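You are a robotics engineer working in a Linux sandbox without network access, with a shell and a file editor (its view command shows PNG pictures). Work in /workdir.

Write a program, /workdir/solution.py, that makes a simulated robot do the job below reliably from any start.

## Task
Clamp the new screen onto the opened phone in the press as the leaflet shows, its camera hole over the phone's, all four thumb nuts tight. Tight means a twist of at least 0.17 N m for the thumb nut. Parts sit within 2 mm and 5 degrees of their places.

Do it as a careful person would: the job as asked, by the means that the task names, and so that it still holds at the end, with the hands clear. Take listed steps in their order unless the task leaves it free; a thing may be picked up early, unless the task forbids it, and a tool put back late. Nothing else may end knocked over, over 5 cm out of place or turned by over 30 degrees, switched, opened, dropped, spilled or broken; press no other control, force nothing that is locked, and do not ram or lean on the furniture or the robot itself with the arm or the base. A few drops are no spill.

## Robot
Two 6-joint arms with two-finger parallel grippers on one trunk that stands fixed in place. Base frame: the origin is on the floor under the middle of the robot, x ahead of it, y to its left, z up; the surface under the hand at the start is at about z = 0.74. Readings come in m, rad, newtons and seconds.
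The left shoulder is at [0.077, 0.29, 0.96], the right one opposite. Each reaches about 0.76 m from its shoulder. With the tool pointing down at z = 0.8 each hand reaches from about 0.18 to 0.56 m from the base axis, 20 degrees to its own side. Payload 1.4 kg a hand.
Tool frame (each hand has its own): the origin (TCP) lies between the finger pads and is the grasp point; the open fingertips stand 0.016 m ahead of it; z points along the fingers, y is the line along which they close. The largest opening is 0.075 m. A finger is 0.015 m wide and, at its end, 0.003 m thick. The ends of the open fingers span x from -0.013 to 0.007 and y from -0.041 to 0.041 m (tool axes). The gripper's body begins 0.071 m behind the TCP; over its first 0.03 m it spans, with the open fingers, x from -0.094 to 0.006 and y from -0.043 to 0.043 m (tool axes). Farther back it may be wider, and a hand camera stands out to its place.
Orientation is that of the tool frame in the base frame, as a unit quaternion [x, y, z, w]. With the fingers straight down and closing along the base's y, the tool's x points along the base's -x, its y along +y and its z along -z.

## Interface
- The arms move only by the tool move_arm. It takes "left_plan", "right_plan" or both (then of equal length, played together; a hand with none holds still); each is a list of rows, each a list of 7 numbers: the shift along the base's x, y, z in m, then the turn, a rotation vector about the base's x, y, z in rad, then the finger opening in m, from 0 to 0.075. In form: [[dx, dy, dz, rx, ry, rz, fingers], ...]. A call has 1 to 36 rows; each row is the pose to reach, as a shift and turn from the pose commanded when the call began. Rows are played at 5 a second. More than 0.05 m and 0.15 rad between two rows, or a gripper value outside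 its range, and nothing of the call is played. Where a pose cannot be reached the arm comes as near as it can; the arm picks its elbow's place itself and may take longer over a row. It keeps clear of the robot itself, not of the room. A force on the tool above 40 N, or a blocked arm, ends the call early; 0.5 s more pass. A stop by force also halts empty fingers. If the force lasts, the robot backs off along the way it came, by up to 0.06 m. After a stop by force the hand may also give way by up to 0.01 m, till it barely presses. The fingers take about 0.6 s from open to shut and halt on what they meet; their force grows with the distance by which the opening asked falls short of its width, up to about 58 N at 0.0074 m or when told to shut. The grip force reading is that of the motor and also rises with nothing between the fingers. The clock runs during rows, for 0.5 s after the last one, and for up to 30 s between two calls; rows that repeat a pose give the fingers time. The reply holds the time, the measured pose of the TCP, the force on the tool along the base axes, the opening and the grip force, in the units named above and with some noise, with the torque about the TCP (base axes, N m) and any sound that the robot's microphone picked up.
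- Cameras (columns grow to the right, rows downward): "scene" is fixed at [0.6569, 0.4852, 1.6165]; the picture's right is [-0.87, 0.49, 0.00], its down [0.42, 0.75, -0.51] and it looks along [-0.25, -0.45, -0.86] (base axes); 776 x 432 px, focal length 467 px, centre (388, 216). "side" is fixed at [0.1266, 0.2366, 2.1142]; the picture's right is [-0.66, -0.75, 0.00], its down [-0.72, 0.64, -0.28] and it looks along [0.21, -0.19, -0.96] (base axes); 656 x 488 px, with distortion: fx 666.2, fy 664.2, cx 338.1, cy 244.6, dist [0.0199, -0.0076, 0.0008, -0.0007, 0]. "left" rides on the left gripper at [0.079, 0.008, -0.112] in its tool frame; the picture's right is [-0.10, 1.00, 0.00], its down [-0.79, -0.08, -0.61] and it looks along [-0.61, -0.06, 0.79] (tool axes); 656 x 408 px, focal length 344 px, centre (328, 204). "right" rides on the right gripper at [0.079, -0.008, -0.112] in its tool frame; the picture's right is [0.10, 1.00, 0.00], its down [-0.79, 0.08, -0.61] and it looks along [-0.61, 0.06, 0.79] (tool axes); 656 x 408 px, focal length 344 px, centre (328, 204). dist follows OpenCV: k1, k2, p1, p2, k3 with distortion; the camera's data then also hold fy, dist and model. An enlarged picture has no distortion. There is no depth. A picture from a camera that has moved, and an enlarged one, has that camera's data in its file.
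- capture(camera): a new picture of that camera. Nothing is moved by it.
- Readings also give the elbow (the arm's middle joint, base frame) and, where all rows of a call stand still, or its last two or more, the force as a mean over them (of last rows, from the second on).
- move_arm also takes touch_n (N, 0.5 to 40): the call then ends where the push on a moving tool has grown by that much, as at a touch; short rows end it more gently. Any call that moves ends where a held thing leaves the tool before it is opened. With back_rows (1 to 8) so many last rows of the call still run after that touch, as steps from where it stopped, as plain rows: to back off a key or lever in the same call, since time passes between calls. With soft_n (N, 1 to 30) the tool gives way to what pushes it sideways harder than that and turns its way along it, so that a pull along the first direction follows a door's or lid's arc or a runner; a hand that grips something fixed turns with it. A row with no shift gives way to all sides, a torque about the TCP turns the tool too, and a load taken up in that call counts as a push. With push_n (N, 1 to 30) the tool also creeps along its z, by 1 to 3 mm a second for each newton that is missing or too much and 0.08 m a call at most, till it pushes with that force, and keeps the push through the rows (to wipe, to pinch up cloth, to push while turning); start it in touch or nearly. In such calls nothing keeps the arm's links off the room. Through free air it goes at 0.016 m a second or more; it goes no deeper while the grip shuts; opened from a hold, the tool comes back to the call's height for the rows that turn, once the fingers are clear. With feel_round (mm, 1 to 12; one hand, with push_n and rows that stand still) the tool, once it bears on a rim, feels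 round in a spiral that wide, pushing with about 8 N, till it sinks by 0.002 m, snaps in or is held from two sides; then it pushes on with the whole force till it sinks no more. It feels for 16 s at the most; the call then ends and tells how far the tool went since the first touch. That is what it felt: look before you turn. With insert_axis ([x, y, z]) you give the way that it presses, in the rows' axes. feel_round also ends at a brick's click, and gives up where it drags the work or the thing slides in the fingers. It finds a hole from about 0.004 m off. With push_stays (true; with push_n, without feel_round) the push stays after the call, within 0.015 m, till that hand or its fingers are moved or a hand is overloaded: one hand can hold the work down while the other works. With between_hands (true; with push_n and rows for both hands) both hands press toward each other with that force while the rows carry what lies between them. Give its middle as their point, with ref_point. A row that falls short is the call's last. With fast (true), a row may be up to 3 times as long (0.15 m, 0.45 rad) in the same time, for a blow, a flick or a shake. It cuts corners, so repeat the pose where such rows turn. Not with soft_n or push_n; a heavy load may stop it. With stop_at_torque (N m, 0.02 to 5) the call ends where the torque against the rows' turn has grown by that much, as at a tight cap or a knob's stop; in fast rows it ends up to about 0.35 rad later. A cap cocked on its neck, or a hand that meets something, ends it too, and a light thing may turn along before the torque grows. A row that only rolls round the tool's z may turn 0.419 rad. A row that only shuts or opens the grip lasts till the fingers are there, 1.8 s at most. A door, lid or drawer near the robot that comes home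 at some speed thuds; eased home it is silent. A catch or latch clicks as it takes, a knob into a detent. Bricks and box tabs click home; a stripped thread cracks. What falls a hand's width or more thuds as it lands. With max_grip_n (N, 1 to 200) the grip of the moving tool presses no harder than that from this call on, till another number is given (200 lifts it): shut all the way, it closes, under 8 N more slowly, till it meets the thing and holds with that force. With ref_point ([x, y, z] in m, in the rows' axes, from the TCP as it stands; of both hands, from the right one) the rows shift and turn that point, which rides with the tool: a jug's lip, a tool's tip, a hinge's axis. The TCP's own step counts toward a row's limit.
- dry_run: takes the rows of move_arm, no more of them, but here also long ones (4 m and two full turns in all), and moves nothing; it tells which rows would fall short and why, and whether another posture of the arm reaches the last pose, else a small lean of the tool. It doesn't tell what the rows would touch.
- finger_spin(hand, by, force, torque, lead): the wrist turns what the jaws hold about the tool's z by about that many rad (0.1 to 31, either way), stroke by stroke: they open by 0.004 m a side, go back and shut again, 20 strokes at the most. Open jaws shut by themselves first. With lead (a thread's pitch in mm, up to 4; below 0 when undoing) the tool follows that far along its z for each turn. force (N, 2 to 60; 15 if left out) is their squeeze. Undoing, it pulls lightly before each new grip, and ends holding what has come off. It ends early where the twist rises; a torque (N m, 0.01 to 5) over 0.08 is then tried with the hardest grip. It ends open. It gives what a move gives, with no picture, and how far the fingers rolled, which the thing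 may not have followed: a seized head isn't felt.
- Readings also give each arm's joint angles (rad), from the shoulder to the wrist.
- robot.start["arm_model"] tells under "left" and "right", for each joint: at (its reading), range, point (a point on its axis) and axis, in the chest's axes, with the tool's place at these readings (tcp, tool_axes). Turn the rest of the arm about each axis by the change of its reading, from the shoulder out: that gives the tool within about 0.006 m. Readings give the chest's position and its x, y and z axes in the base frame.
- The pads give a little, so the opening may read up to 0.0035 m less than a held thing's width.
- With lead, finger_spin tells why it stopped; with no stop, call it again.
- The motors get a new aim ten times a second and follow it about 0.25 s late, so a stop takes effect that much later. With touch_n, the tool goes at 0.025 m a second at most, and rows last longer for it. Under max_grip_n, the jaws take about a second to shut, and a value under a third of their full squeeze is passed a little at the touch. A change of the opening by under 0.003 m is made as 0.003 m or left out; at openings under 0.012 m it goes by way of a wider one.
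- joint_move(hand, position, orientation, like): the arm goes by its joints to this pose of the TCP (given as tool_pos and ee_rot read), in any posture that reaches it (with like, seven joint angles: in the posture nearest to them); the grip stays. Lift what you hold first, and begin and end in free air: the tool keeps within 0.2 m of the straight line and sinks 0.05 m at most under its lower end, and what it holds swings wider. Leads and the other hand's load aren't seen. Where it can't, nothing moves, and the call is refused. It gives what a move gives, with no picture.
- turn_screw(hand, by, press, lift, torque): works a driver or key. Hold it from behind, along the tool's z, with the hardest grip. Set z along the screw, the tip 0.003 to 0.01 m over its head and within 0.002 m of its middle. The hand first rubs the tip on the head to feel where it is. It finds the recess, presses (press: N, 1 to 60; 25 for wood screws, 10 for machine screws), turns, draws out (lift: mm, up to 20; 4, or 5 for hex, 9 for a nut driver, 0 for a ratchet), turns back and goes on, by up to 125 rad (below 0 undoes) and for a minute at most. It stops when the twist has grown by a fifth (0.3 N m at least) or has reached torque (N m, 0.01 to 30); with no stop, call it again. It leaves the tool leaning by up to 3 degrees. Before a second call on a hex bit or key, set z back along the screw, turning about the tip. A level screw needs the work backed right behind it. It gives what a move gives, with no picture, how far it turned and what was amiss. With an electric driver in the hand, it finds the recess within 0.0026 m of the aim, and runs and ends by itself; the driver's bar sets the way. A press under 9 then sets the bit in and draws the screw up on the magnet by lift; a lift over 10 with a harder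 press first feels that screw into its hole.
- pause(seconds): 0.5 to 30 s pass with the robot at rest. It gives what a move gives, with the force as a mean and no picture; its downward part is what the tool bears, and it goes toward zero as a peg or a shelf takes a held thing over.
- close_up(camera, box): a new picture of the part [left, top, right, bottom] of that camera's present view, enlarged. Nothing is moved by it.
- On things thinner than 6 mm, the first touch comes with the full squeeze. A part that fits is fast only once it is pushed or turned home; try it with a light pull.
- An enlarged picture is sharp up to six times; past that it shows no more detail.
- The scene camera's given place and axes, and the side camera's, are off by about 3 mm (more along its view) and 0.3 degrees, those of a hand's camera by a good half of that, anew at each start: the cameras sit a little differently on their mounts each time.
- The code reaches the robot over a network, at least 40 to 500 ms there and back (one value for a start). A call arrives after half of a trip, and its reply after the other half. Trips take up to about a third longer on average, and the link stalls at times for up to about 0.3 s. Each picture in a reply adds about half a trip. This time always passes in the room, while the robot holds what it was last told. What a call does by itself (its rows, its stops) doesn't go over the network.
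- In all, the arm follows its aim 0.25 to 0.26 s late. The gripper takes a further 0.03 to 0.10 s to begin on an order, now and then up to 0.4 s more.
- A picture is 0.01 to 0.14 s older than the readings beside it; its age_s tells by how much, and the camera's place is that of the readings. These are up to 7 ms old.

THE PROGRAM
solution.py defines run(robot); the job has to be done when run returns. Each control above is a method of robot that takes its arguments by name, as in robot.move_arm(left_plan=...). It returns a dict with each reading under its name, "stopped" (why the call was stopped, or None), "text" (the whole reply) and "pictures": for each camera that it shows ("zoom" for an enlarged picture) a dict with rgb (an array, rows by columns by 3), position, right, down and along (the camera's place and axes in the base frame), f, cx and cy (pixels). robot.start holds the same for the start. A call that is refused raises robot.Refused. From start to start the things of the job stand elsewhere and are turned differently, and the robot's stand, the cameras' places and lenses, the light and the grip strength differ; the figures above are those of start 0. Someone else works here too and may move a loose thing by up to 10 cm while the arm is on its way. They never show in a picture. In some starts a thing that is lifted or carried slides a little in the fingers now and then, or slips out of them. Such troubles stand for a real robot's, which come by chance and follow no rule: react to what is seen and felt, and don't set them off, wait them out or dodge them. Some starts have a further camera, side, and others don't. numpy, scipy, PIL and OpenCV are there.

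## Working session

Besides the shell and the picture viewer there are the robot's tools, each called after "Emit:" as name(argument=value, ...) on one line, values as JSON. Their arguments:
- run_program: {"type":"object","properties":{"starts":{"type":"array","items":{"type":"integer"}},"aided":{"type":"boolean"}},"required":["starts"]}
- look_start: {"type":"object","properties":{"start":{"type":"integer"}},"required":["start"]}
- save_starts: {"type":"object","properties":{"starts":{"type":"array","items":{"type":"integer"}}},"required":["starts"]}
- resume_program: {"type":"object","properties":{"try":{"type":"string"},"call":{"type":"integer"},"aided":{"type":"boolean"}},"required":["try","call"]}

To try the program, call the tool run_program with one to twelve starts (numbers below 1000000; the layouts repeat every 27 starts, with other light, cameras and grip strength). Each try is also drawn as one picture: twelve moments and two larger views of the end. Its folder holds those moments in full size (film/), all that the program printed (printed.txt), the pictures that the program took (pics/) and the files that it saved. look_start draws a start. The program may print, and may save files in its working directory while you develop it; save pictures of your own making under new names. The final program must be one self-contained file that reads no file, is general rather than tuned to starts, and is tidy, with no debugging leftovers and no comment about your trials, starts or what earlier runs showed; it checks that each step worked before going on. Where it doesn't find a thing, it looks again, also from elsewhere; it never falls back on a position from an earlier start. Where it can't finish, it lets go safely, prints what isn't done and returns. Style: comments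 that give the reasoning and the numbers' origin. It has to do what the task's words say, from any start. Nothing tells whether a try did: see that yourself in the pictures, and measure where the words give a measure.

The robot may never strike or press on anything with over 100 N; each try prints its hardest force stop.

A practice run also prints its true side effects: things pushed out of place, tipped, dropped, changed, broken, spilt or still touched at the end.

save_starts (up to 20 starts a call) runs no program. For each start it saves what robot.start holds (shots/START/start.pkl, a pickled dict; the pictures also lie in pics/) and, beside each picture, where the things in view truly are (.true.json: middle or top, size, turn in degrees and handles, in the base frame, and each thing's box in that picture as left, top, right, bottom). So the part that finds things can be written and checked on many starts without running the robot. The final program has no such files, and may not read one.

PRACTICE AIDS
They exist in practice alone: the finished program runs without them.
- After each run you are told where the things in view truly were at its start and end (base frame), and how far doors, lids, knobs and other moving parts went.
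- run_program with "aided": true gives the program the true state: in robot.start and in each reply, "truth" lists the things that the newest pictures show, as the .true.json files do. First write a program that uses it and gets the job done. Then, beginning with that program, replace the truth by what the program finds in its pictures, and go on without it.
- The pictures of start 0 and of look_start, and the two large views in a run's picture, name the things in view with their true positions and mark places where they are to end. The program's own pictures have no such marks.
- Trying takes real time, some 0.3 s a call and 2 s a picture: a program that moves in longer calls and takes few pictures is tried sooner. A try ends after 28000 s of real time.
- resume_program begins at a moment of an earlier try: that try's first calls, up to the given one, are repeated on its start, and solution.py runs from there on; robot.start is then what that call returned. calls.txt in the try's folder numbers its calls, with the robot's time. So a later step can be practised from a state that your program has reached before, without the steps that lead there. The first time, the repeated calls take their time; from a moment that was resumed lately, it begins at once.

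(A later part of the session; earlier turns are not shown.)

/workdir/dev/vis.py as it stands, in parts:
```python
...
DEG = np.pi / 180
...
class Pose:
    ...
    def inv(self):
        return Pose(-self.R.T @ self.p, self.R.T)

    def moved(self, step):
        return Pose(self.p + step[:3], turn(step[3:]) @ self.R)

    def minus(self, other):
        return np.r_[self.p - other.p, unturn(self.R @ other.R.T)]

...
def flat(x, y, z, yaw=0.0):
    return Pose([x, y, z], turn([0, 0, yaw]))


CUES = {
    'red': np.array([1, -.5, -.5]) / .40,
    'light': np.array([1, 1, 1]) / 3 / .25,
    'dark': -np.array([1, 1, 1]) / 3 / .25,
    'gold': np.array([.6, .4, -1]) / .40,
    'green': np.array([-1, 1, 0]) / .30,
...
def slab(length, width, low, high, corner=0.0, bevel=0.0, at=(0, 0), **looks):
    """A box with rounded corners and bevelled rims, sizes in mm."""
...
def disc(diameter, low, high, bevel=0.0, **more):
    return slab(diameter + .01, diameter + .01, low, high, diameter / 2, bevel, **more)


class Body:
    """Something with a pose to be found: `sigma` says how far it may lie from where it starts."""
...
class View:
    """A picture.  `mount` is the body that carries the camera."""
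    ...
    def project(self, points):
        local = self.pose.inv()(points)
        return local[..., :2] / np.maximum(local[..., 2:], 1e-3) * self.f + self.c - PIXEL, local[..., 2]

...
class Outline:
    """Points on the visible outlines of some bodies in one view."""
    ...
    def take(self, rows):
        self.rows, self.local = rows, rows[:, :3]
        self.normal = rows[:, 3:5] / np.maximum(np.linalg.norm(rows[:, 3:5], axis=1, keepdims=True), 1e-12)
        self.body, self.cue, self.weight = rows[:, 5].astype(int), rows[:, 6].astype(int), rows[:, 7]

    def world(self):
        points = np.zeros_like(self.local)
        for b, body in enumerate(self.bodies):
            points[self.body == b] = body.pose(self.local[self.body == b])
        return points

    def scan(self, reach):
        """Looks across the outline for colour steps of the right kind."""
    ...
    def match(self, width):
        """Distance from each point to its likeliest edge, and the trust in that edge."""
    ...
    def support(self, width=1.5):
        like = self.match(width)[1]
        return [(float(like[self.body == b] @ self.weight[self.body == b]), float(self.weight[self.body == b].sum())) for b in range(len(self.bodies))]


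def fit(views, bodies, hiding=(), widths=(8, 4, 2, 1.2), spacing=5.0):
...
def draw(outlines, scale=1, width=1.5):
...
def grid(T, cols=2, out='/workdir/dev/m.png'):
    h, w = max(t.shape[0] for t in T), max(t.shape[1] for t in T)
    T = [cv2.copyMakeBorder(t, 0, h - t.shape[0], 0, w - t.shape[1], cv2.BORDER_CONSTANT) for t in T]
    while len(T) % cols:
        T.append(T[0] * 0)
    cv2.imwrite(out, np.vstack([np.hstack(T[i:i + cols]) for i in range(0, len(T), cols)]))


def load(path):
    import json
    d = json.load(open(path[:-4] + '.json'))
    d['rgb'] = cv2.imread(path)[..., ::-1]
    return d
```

View /workdir/dev/m.png

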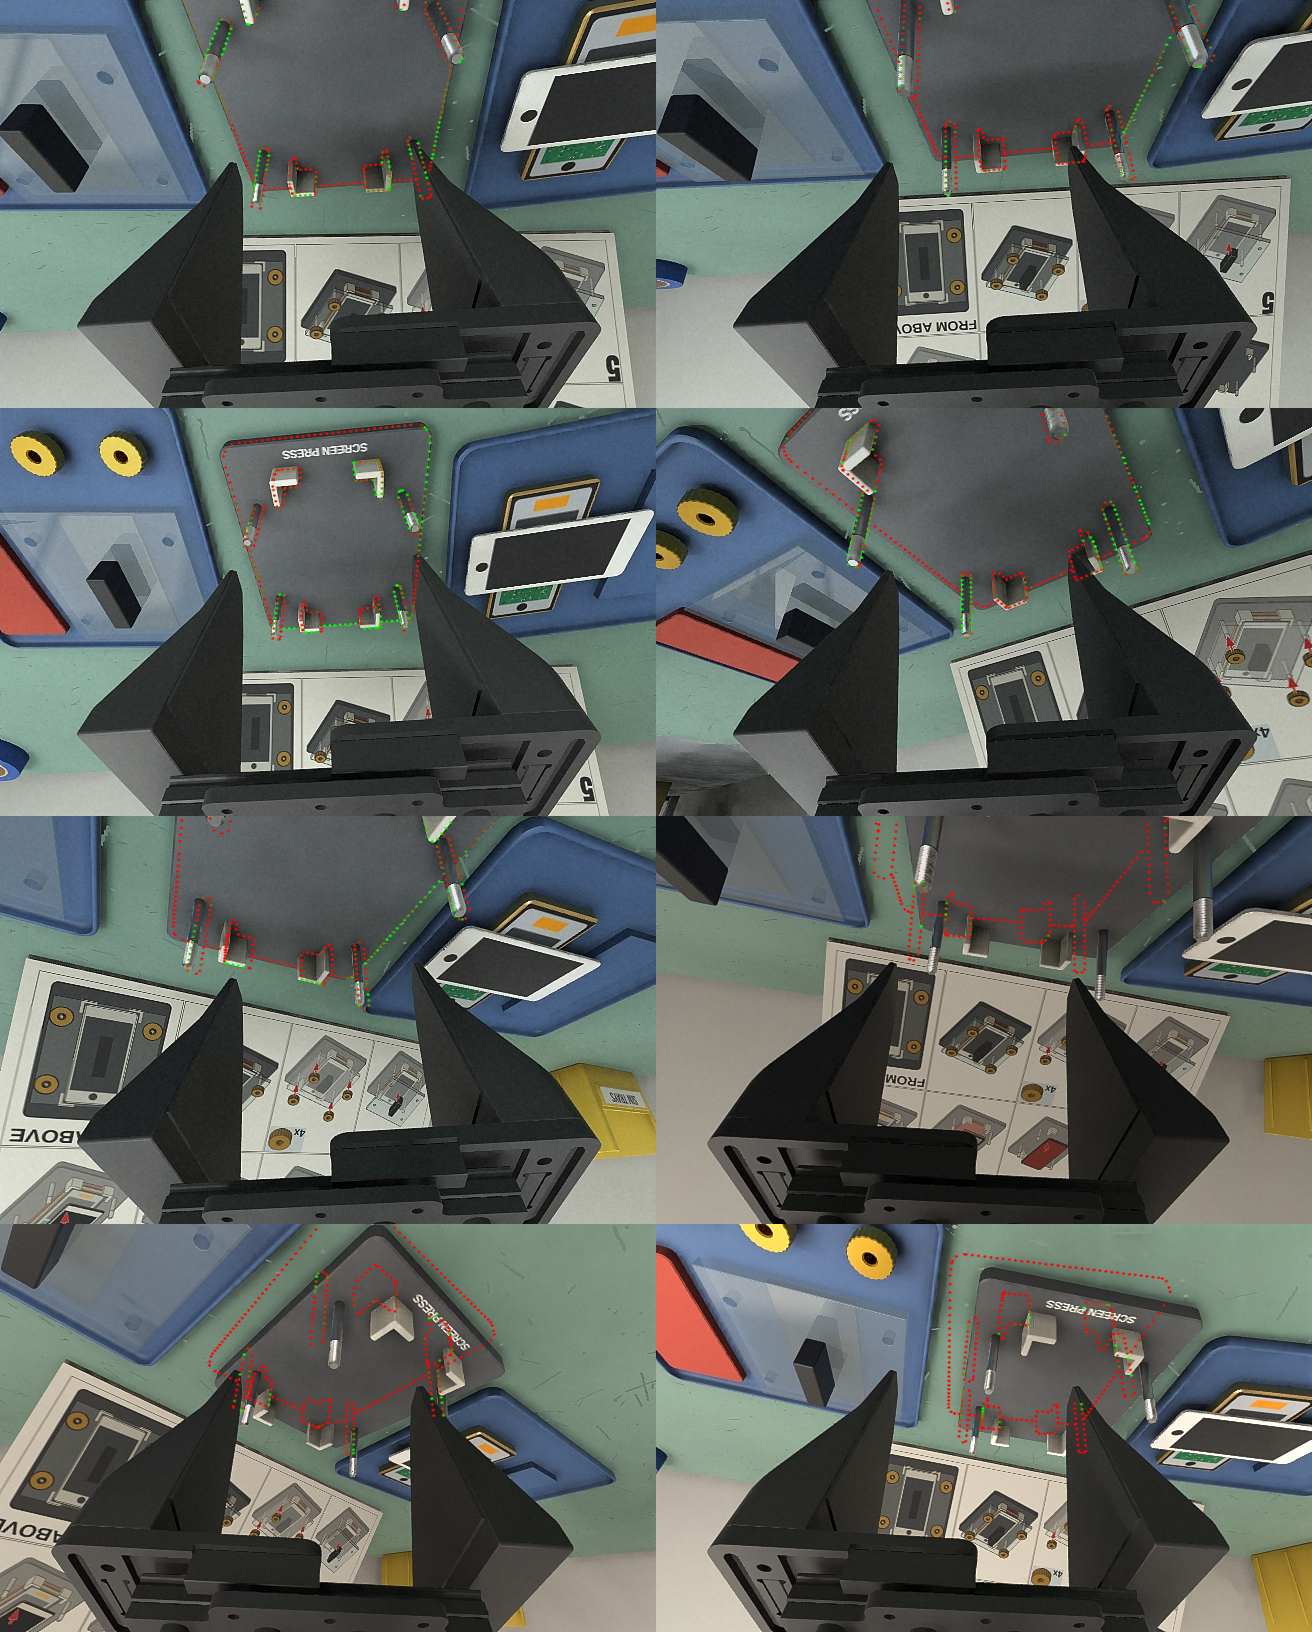

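```bash
cd /workdir; cat >> dev/vis.py <<'E'


class EdgeMaps(dict):
    """For each cue and each of 16 directions: how much every pixel looks like such an edge."""
    def __init__(self, view, scale, border):
        small = cv2.resize(view.rgb, None, fx=scale, fy=scale, interpolation=cv2.INTER_AREA)
        self.log, self.border = np.log(cv2.GaussianBlur(small, (0, 0), 0.6) + 12), border

    def __missing__(self, key):
        cue = list(CUES.values())[key[0]]
        channel = self.log @ (CUES['light'] if cue is None else cue).astype(np.float32)
        gx, gy = cv2.Sobel(channel, -1, 1, 0) / 3.5, cv2.Sobel(channel, -1, 0, 1) / 3.5
        size = np.hypot(gx, gy) + 1e-6
        for k in range(16):
            cos = -(gx * np.float32(np.cos(k * np.pi / 8)) + gy * np.float32(np.sin(k * np.pi / 8))) / size
            cos = np.abs(cos) if cue is None else np.maximum(cos, 0)
            like = cv2.blur(cv2.dilate(np.tanh(size) * np.square(np.square(cos)), np.ones((2, 2))), (2, 2), anchor=(0, 0))
            self[key[0], k] = np.pad(like, self.border)
        return self[key]

    def votes(self, outline, pixels, normals, scale, reach):
        """Mean likeness of the outline for every shift up to `reach` (x, y)."""
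        rx, ry = reach
        total = np.zeros((2 * ry + 1, 2 * rx + 1), np.float32)
        places = np.rint((pixels + .5) * scale - .5).astype(int) + self.border
        bins = np.rint(np.arctan2(normals[:, 1], normals[:, 0]) / (np.pi / 8)).astype(int) % 16
        for (x, y), k, cue, w in zip(places, bins, outline.cue, outline.weight):
            if x >= rx and y >= ry:
                part = self[cue, k][y - ry:y + ry + 1, x - rx:x + rx + 1]
                if part.shape == total.shape:
                    total += part if w == 1 else part * np.float32(w)
        return total / max(outline.weight.sum(), 1e-6)


def pull(view, outline, mover, targets):
    """Moves `mover` so that the outline's points come near given pixels; returns how unlikely that pose is."""
    know = np.linalg.inv(mover.spread @ mover.spread.T)
    for _ in range(3):
        points = outline.world()
        pixels, depth = view.project(points)
        H, g = know.copy(), know @ mover.prior.minus(mover.pose)
        for axis in np.eye(2):
            slope = np.c_[np.tile(axis * view.f, (len(depth), 1)), -(pixels - view.c) @ axis] / depth[:, None] @ view.pose.R.T
            J = np.c_[slope, np.cross(points - mover.pose.p, slope)] * (-1 if mover is view.mount else 1)
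            w = 10 / len(depth)
            H += w * J.T @ J
            g += w * J.T @ ((targets - pixels) @ axis)
        mover.pose = mover.pose.moved(np.linalg.solve(H, g))
    off = mover.prior.minus(mover.pose)
    return off @ know @ off


def seek(view, bodies, mover, hiding=(), scale=0.5, tries=150, best=4):
    """Finds `mover` (a body, or the view's mount) from farther off than fit() can: poses drawn from its
    prior are slid over the picture, and the best few are fitted."""
    mover.pose = mover.prior
    shown = bodies if mover is view.mount else [mover]
    others = list(hiding) + [b for b in bodies if b not in shown]
    outline = Outline(view, shown, others)
    if len(outline.rows) < 8:
        return 0.0
    outline.take(outline.rows[::len(outline.rows) // 120 + 1])
    home = view.project(outline.world())[0]
    draws = []
    for z in np.random.default_rng(0).normal(size=(tries, 6)) * np.linspace(0, 1.3, tries)[:, None] ** .5:
        mover.pose = mover.prior.moved(mover.spread @ z)
        draws.append(view.project(outline.world())[0])
    shifts = np.array([(d - home).mean(0) for d in draws])
    reach = np.clip(np.ceil(3 * shifts.std(0) * scale).astype(int) + 2, 3, 60)
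    maps, found = EdgeMaps(view, scale, 2 * reach.max()), []
    for pixels, shift in zip(draws, shifts):
        votes = maps.votes(outline, pixels - shift, outline.normal, scale, reach)
        y, x = np.unravel_index(votes.argmax(), votes.shape)
        found.append((votes[y, x], pixels - shift + (np.array([x, y]) - reach) / scale))
    found.sort(key=lambda f: -f[0])
    tried, results = [], []
    starts = [(b, b.pose) for b in bodies + [view.mount]]
    for _, targets in found[:tries // 4]:
        if len(tried) < best and all(np.abs(targets - t).mean() * scale > 1.5 for t in tried):
            tried.append(targets)
            for b, pose in starts:
                b.pose = pose
            mover.pose = mover.prior
            pull(view, outline, mover, targets)
            got = fit([view], shown, others, widths=(2 / scale, 1 / scale), spacing=3 / scale)[0].support(1 / scale)
            results.append((sum(g[0] for g in got) / (sum(g[1] for g in got) + 10), [(b, b.pose) for b, _ in starts]))
    quality, poses = max(results, key=lambda r: r[0])
    for b, pose in poses:
        b.pose = pose
    return quality
E
cat > dev/t1.py <<'E'
import sys; sys.path.insert(0,'dev')
from vis import *
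import pickle,time
np.set_printoptions(precision=2,suppress=True,linewidth=200)
def bed(top=9,gx=66.5,gy=33.5,arm=16,th=3,gt=31):
    S=[slab(166,132,0,top,8,0.7,cue='grey')]
    for sx in (1,-1):
        for sy in (1,-1):
            S.append(disc(6,top,58,0.6,at=(42*sx,50*sy),cue='any'))
            S.append(slab(arm,th,top,gt,0,0,at=(sx*(gx-arm/2),sy*(gy-th/2)),cue='light'))
            S.append(slab(th,arm,top,gt,0,0,at=(sx*(gx-th/2),sy*(gy-arm/2)),cue='light'))
    return S
B=Body(bed(),flat(.51,.09,.74))
L=pickle.load(open('runs/007_start0/log.pkl','rb'))
T=[];out=[]
for i in range(0,64):
    h,qc,q,p,R,pic=L[i]
    m=Body([],Pose(p,R),[.005]*3+[.05]*3)
    v=View(pic,m); t=time.time()
    ql=seek(v,[B],m); t1=time.time()
    o=fit([v],[B],widths=(2,1.2,1.2),spacing=3)
    e=m.pose.minus(m.prior)
    print(i,h,'q %.2f'%ql,np.array(o[0].support()[0]),e[:3]*1000,e[3:]/DEG,'sd',np.sqrt(np.diag(m.doubt))[:3]*1000,'t %.2f %.2f'%(t1-t,time.time()-t1))
    out.append((h,qc,q,p,R,m.pose.p,m.pose.R))
    if i%8==0: T+=draw(o)
grid(T); pickle.dump(out,open('dev/err0.pkl','wb'))
E
python3 dev/t1.py
```

```text
0 left q 0.53 [194.88 406.  ] [ 0.29 -1.11 -3.39] [ 0.65 -0.28  0.45] sd [0.29 0.24 0.31] t 0.16 0.03
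1 left q 0.53 [217.58 447.  ] [ 0.15 -0.72 -4.34] [ 0.41 -0.69  0.61] sd [0.23 0.19 0.25] t 0.11 0.03
2 left q 0.54 [206.24 417.  ] [ 0.17 -0.99 -3.43] [ 0.67 -0.25  0.46] sd [0.26 0.21 0.28] t 0.13 0.03
3 left q 0.51 [194.98 396.  ] [ 1.56  1.97 -3.96] [ 0.82 -0.13  0.78] sd [0.25 0.23 0.29] t 0.16 0.03
4 left q 0.54 [214.39 414.  ] [ 0.33 -1.45 -3.61] [ 0.62 -0.24  0.37] sd [0.25 0.21 0.28] t 0.12 0.03
5 left q 0.52 [220.86 466.  ] [ 1.34  1.84 -5.09] [ 0.54 -0.63  0.88] sd [0.21 0.18 0.24] t 0.13 0.03
6 left q 0.53 [207.22 422.  ] [ 1.14  1.38 -3.94] [ 0.44 -0.4   0.78] sd [0.25 0.21 0.31] t 0.11 0.03
7 left q 0.49 [206.48 426.  ] [-0.09 -1.19 -4.36] [ 0.62 -0.31  0.54] sd [0.23 0.2  0.26] t 0.13 0.03
8 left q 0.55 [211.05 426.  ] [ 0.01  1.44 -4.37] [ 0.24 -0.58  0.7 ] sd [0.22 0.16 0.29] t 0.12 0.03
9 left q 0.54 [223.56 446.  ] [-0.7  -0.24 -4.03] [ 0.24 -0.53  0.43] sd [0.19 0.13 0.23] t 0.13 0.04
10 left q 0.51 [197.35 409.  ] [ 0.5   1.88 -4.41] [ 0.37 -0.4   0.8 ] sd [0.25 0.17 0.33] t 0.15 0.03
11 left q 0.52 [194.79 401.  ] [ 0.5   2.17 -4.17] [ 0.27 -0.28  0.62] sd [0.22 0.17 0.26] t 0.14 0.03
12 left q 0.53 [211.54 426.  ] [-0.72 -0.68 -3.26] [ 0.28 -0.43  0.44] sd [0.21 0.16 0.24] t 0.12 0.03
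13 left q 0.51 [194.21 400.  ] [ 0.84  2.24 -3.95] [ 0.23 -0.48  0.83] sd [0.23 0.17 0.28] t 0.12 0.03
14 left q 0.50 [206.55 418.  ] [-0.99 -0.51 -4.25] [ 0.4  -0.52  0.35] sd [0.24 0.17 0.3 ] t 0.12 0.03
15 left q 0.51 [182.77 373.  ] [ 0.47  2.11 -4.34] [ 0.15 -0.38  0.73] sd [0.25 0.19 0.3 ] t 0.12 0.03
16 left q 0.58 [271.06 481.  ] [ 1.91 -1.07 -3.66] [ 0.78 -0.34  0.54] sd [0.39 0.52 0.5 ] t 0.13 0.03
17 left q 0.61 [276.97 487.  ] [ 3.07  1.23 -3.99] [ 0.65 -0.31  0.82] sd [0.38 0.51 0.49] t 0.12 0.03
18 left q 0.61 [286.84 488.  ] [ 2.67  1.58 -5.55] [ 0.23 -0.54  0.81] sd [0.39 0.48 0.47] t 0.12 0.03
19 left q 0.63 [288.75 490.  ] [ 1.5  -1.14 -4.95] [ 0.54 -0.45  0.58] sd [0.39 0.48 0.48] t 0.12 0.03
20 left q 0.59 [284.41 493.  ] [ 2.81  1.42 -4.84] [ 0.52 -0.48  0.76] sd [0.36 0.46 0.49] t 0.12 0.03
21 left q 0.59 [292.48 494.  ] [ 2.31  1.29 -5.74] [ 0.3  -0.55  0.79] sd [0.38 0.45 0.49] t 0.12 0.03
22 left q 0.59 [285.79 499.  ] [ 1.52 -0.59 -5.07] [ 0.53 -0.6   0.58] sd [0.36 0.44 0.47] t 0.12 0.03
23 left q 0.59 [289.4 499. ] [ 1.76 -0.78 -3.47] [ 0.58 -0.23  0.53] sd [0.34 0.45 0.45] t 0.12 0.03
24 left q 0.52 [239.39 485.  ] [ 1.12 -2.18 -3.52] [ 1.25 -0.08  0.27] sd [0.2  0.19 0.26] t 0.17 0.03
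25 left q 0.51 [242.61 504.  ] [ 0.77 -1.12 -3.52] [ 0.52 -0.04  0.42] sd [0.19 0.17 0.25] t 0.14 0.03
26 left q 0.51 [246.14 515.  ] [ 1.34 -1.51 -3.54] [0.66 0.   0.46] sd [0.17 0.17 0.24] t 0.18 0.03
27 left q 0.50 [231.95 475.  ] [ 2.1   0.04 -3.37] [1.31 0.05 0.38] sd [0.21 0.21 0.26] t 0.13 0.03
28 left q 0.52 [234.13 478.  ] [ 0.99 -1.95 -2.82] [1.28 0.04 0.07] sd [0.18 0.18 0.24] t 0.15 0.03
29 left q 0.52 [232.29 476.  ] [ 1.41 -2.   -2.73] [ 1.29 -0.01  0.23] sd [0.21 0.19 0.26] t 0.17 0.03
30 left q 0.52 [230.59 469.  ] [ 2.13  0.54 -3.4 ] [1.4  0.07 0.47] sd [0.19 0.19 0.25] t 0.13 0.03
31 left q 0.53 [228.84 467.  ] [ 1.31 -2.26 -3.19] [1.46 0.14 0.  ] sd [0.21 0.2  0.25] t 0.13 0.03
32 left q 0.52 [204.71 397.  ] [ 0.61  2.5  -3.22] [-0.03 -0.24  0.69] sd [0.26 0.29 0.28] t 0.14 0.03
33 left q 0.54 [221.79 430.  ] [-0.31  0.49 -3.24] [-0.06 -0.31  0.41] sd [0.24 0.21 0.24] t 0.13 0.03
34 left q 0.54 [218.36 439.  ] [-0.11  0.34 -4.09] [ 0.12 -0.16  0.52] sd [0.23 0.21 0.24] t 0.14 0.03
35 left q 0.56 [226. 434.] [ 0.82  2.73 -3.12] [ 0.06 -0.26  0.86] sd [0.25 0.22 0.26] t 0.20 0.06
36 left q 0.54 [209.4 417. ] [-0.46  0.25 -3.28] [-0.12 -0.26  0.28] sd [0.24 0.25 0.25] t 0.20 0.04
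37 left q 0.55 [226.22 441.  ] [ 0.14  1.52 -3.11] [-0.06 -0.25  0.58] sd [0.22 0.2  0.22] t 0.13 0.03
38 left q 0.54 [228.54 448.  ] [ 1.21  3.05 -3.28] [ 0.06 -0.24  0.92] sd [0.24 0.21 0.26] t 0.13 0.02
39 left q 0.55 [221.41 436.  ] [-0.23  0.27 -3.12] [-0.07 -0.19  0.42] sd [0.22 0.22 0.23] t 0.12 0.02
40 right q 0.38 [138.53 405.  ] [ 5.43 -8.69 -8.6 ] [-4.85  4.34 -0.08] sd [0.32 0.21 0.34] t 0.18 0.03
41 right q 0.37 [118.85 376.  ] [  2.32  -4.7  -10.28] [-5.74  3.27 -1.88] sd [0.3  0.24 0.37] t 0.16 0.03
42 right q 0.43 [163.95 419.  ] [ -2.28  -7.24 -13.86] [-5.17  0.94  2.05] sd [0.3  0.16 0.26] t 0.17 0.03
43 right q 0.37 [130.57 416.  ] [ 3.94 -8.48 -9.9 ] [-5.09  3.84 -0.36] sd [0.28 0.2  0.35] t 0.18 0.03
44 right q 0.53 [253.72 530.  ] [  4.22  -8.74 -12.45] [-4.88  2.27  2.57] sd [0.15 0.12 0.16] t 0.19 0.05
45 right q 0.49 [215.08 443.  ] [  3.79  -8.55 -13.51] [-4.89  2.46  2.65] sd [0.19 0.16 0.25] t 0.19 0.03
46 right q 0.37 [140.84 411.  ] [ 0.6  -7.54 -7.6 ] [-5.31  3.56 -0.16] sd [0.27 0.22 0.33] t 0.17 0.03
47 right q 0.38 [169.48 492.  ] [ -3.16 -10.08 -10.86] [-4.45  2.07  1.58] sd [0.26 0.18 0.37] t 0.19 0.04
48 right q 0.58 [287.54 533.  ] [  3.92  -6.89 -11.05] [-4.15  1.42  2.58] sd [0.26 0.25 0.47] t 0.18 0.03
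49 right q 0.56 [279.07 535.  ] [  4.41  -7.79 -10.52] [-4.27  1.24  2.47] sd [0.26 0.25 0.45] t 0.18 0.03
50 right q 0.57 [290.53 532.  ] [  3.44  -6.2  -10.88] [-4.05  1.6   2.67] sd [0.26 0.25 0.5 ] t 0.17 0.03
51 right q 0.57 [286.33 534.  ] [  6.04  -9.17 -10.24] [-4.22  1.29  2.29] sd [0.27 0.25 0.49] t 0.18 0.03
52 right q 0.58 [283.97 532.  ] [  5.44  -9.12 -10.19] [-4.08  1.41  2.26] sd [0.27 0.26 0.48] t 0.18 0.03
53 right q 0.58 [290.42 523.  ] [  5.8   -9.01 -10.45] [-4.16  1.38  2.25] sd [0.27 0.27 0.48] t 0.17 0.03
54 right q 0.58 [285.59 521.  ] [  3.45  -6.41 -11.24] [-4.22  1.43  2.57] sd [0.28 0.28 0.48] t 0.16 0.03
55 right q 0.58 [285.97 522.  ] [  5.73  -9.11 -10.67] [-4.27  1.3   2.22] sd [0.28 0.27 0.47] t 0.16 0.03
56 right q 0.55 [272.62 521.  ] [  6.09 -11.25 -11.04] [-3.82  2.37  2.4 ] sd [0.28 0.33 0.45] t 0.17 0.03
57 right q 0.55 [267.31 513.  ] [  4.17  -8.85 -11.32] [-3.8   2.28  2.63] sd [0.3  0.34 0.46] t 0.19 0.03
58 right q 0.55 [261.07 512.  ] [  4.79  -9.02 -10.12] [-3.77  2.38  2.64] sd [0.3  0.35 0.48] t 0.17 0.03
59 right q 0.54 [264.96 506.  ] [  6.8  -11.08 -10.1 ] [-3.82  2.27  2.3 ] sd [0.3  0.35 0.48] t 0.17 0.03
60 right q 0.55 [274.4 507. ] [  6.49 -11.27 -10.57] [-3.78  2.24  2.41] sd [0.29 0.34 0.48] t 0.17 0.03
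61 right q 0.56 [274.75 517.  ] [  6.16 -11.39 -11.81] [-3.84  2.29  2.43] sd [0.29 0.35 0.45] t 0.17 0.03
62 right q 0.56 [274.14 514.  ] [  6.62 -11.11 -11.05] [-3.84  2.19  2.33] sd [0.29 0.35 0.45] t 0.17 0.03
63 right q 0.55 [268.4 501. ] [  6.32 -11.14 -11.4 ] [-3.93  2.11  2.3 ] sd [0.3  0.37 0.48] t 0.17 0.03
```

View /workdir/dev/m.png

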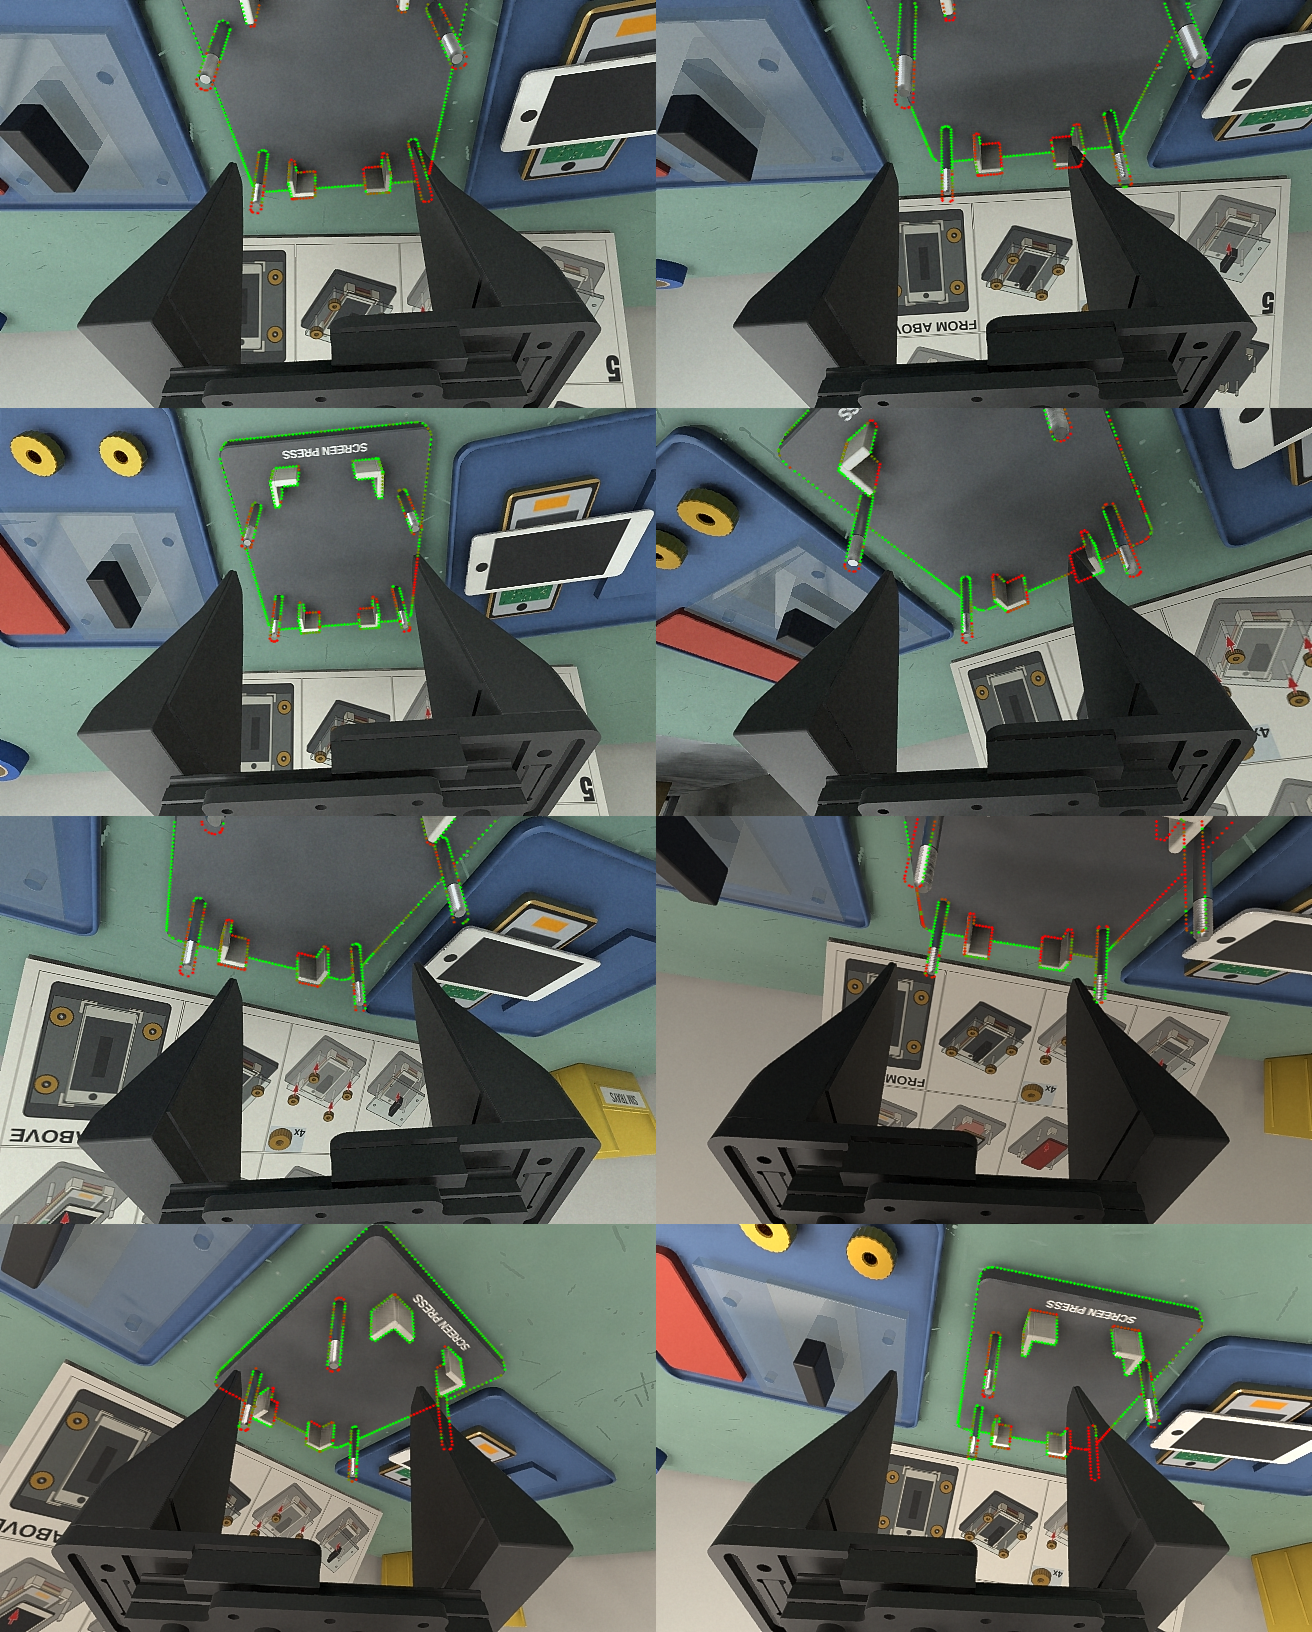

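```bash
cd /workdir; cat > dev/cal.py <<'E'
from vis import *
def bundle(build, dims, items, free=None, widths=(4,2,1.2,1.2), spacing=3):
    """items: list of (view, bodies, hiding); build(dims)->dict name->solids; each body has .kind"""
    names=[k for k in dims if free is None or k in free]; d0=dict(dims); dims=dict(dims)
    fb=[b for b in dict.fromkeys(sum([list(B)+[v.mount] for v,B,_ in items],[])) if b.spread is not None]
    nd=len(names); slot={b:slice(nd+6*i,nd+6*i+6) for i,b in enumerate(fb)}; size=nd+6*len(fb)
    allb=list(dict.fromkeys(sum([list(B)+list(Hd) for v,B,Hd in items],[])))
    def pts(M,o):
        X=np.zeros((len(o.rows),3))
        for b,body in enumerate(o.bodies):
            for s,sol in enumerate(M[body.kind]):
                m=(o.body==b)&(o.rows[:,8]==s)
                if m.any():
                    A=sol.points[o.rows[m,9].astype(int)];B=sol.points[o.rows[m,10].astype(int)]
                    X[m]=A+o.rows[m,11:12]*(B-A)
        return X
    for width in widths:
        M=build(dims)
        for b in allb:
            if getattr(b,'kind',None) in M: b.solids=M[b.kind]
        Ms=[build({**dims,k:dims[k]+.01}) for k in names]
        O=[Outline(v,B,Hd,spacing) for v,B,Hd in items]
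        for o in O:
            o.scan(int(2.5*width)+2); o.local=o.local.copy()
            o.D=np.stack([(pts(m,o)-o.local)/.01 for m in Ms],-1) if nd else np.zeros((len(o.rows),3,0))
        for it in range(6):
            H=np.zeros((size,size));g=np.zeros(size)
            for i,k in enumerate(names): H[i,i]+=1/4; g[i]+=(d0[k]-dims[k])/4
            for b in fb:
                know=np.linalg.inv(b.spread@b.spread.T); H[slot[b],slot[b]]+=know; g[slot[b]]+=know@b.prior.minus(b.pose)
            for o in O:
                gap,like,px,depth=o.match(width); view,P=o.view,o.world()
                slope=np.c_[o.normal*view.f,-((px-view.c)*o.normal).sum(1)]/depth[:,None]@view.pose.R.T
                J=np.zeros((len(gap),size))
                for b,body in enumerate(o.bodies):
                    m=o.body==b
                    J[m,:nd]=np.einsum('ni,nik->nk',slope[m]@body.pose.R,o.D[m])
                    if body in slot: J[m,slot[body]]=np.c_[slope,np.cross(P-body.pose.p,slope)][m]
                if view.mount in slot: J[:,slot[view.mount]]-=np.c_[slope,np.cross(P-view.mount.pose.p,slope)]
                w=like*o.weight/(width**2+1); H+=J.T@(J*w[:,None]); g+=J.T@(w*gap)
            st=np.linalg.solve(H,g)
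            for i,k in enumerate(names): dims[k]+=st[i]
            for o in O: o.local+=o.D@st[:nd]
            for b in fb: b.pose=b.pose.moved(st[slot[b]])
        sd=np.sqrt(np.diag(np.linalg.inv(H)))
        sup=np.array([np.sum(o.support(),0) for o in O]).sum(0)
        print(width,'sup %.3f'%(sup[0]/sup[1]),' '.join('%s=%.2f(%.2f)'%(k,dims[k],sd[i]) for i,k in enumerate(names)),flush=True)
    return dims,O
E
cat > dev/t2.py <<'E'
import sys; sys.path.insert(0,'dev')
from cal import *
import pickle,time
np.set_printoptions(precision=2,suppress=True,linewidth=200)
def build(d):
    top,gx,gy,th,gt=d['top'],d['gx'],d['gy'],d['th'],d['gt']
    S=[slab(166,132,0,top,d['r'],d['bev'],cue='grey')]
    for sx in (1,-1):
        for sy in (1,-1):
            S.append(disc(d['sd'],top,d['st'],d['sb'],at=(d['sx']*sx,d['sy']*sy),cue='any'))
            S.append(slab(d['ax'],th,top,gt,0,0,at=(sx*(gx-d['ax']/2),sy*(gy-th/2)),cue='light'))
            S.append(slab(th,d['ay'],top,gt,0,0,at=(sx*(gx-th/2),sy*(gy-d['ay']/2)),cue='light'))
    return {'bed':S}
d=dict(top=9,gx=66.5,gy=33.5,ax=16,ay=16,th=3,gt=30,r=8,bev=.7,sd=6,st=55,sb=.6,sx=42,sy=50)
B=Body(build(d)['bed'],flat(.51,.09,.74)); B.kind='bed'
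L=pickle.load(open('runs/007_start0/log.pkl','rb')); E=pickle.load(open('dev/err0.pkl','rb'))
items=[]
for i in list(range(0,40,2))+[44,45]+list(range(48,64,2)):
    h,qc,q,p,R,pic=L[i]
    m=Body([],Pose(p,R),[.005]*3+[.05]*3); v=View(pic,m); m.pose=Pose(*E[i][5:7]); items.append((v,[B],[]))
pic=load('runs/002_start0/pics/009_zoom.png'); v=View(pic); v.mount.spread=np.diag([.003]*3+[.005]*3); seek(v,[B],v.mount); items.append((v,[B],[]))
d,O=bundle(build,d,items,widths=(4,3,2,1.2,1.2,1))
print(v.mount.pose.minus(v.mount.prior)*1000)
grid(draw([O[-1],O[8],O[20],O[22]],1.3))
E
python3 dev/t2.py
```

```text
4 sup 0.627 top=12.99(0.45) gx=67.19(0.13) gy=34.16(0.09) ax=16.18(0.18) ay=16.27(0.15) th=3.37(0.13) gt=32.28(0.34) r=7.01(0.57) bev=1.35(0.31) sd=5.41(0.07) st=56.19(0.40) sb=-0.38(0.32) sx=42.09(0.09) sy=50.04(0.08)
3 sup 0.642 top=12.63(0.33) gx=67.22(0.11) gy=34.20(0.07) ax=16.23(0.14) ay=16.30(0.12) th=3.41(0.10) gt=32.10(0.27) r=6.69(0.46) bev=1.05(0.21) sd=3.90(0.98) st=56.14(0.30) sb=-0.82(0.49) sx=42.10(0.08) sy=50.04(0.07)
2 sup 0.644 top=12.19(0.25) gx=67.12(0.08) gy=34.18(0.05) ax=16.23(0.10) ay=16.32(0.09) th=3.42(0.07) gt=31.76(0.20) r=6.89(0.34) bev=0.97(0.16) sd=4.04(0.77) st=55.90(0.23) sb=-0.84(0.38) sx=42.04(0.06) sy=49.98(0.05)
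1.2 sup 0.648 top=12.12(0.18) gx=67.13(0.06) gy=34.18(0.04) ax=16.26(0.07) ay=16.32(0.07) th=3.44(0.05) gt=31.68(0.15) r=6.92(0.24) bev=0.92(0.12) sd=3.66(0.63) st=55.74(0.17) sb=-1.01(0.32) sx=42.06(0.04) sy=49.97(0.04)
1.2 sup 0.646 top=12.09(0.18) gx=67.11(0.06) gy=34.18(0.04) ax=16.26(0.07) ay=16.32(0.07) th=3.45(0.05) gt=31.66(0.15) r=6.88(0.24) bev=0.99(0.12) sd=3.88(0.60) st=55.75(0.17) sb=-0.97(0.30) sx=42.03(0.04) sy=49.95(0.04)
1 sup 0.648 top=11.97(0.17) gx=67.08(0.05) gy=34.17(0.03) ax=16.26(0.07) ay=16.32(0.06) th=3.45(0.05) gt=31.56(0.14) r=6.96(0.22) bev=0.94(0.11) sd=3.82(0.55) st=55.65(0.16) sb=-1.01(0.28) sx=42.01(0.04) sy=49.95(0.04)
[-1.51 -1.22 -1.35  2.43  0.13 -2.74]
```

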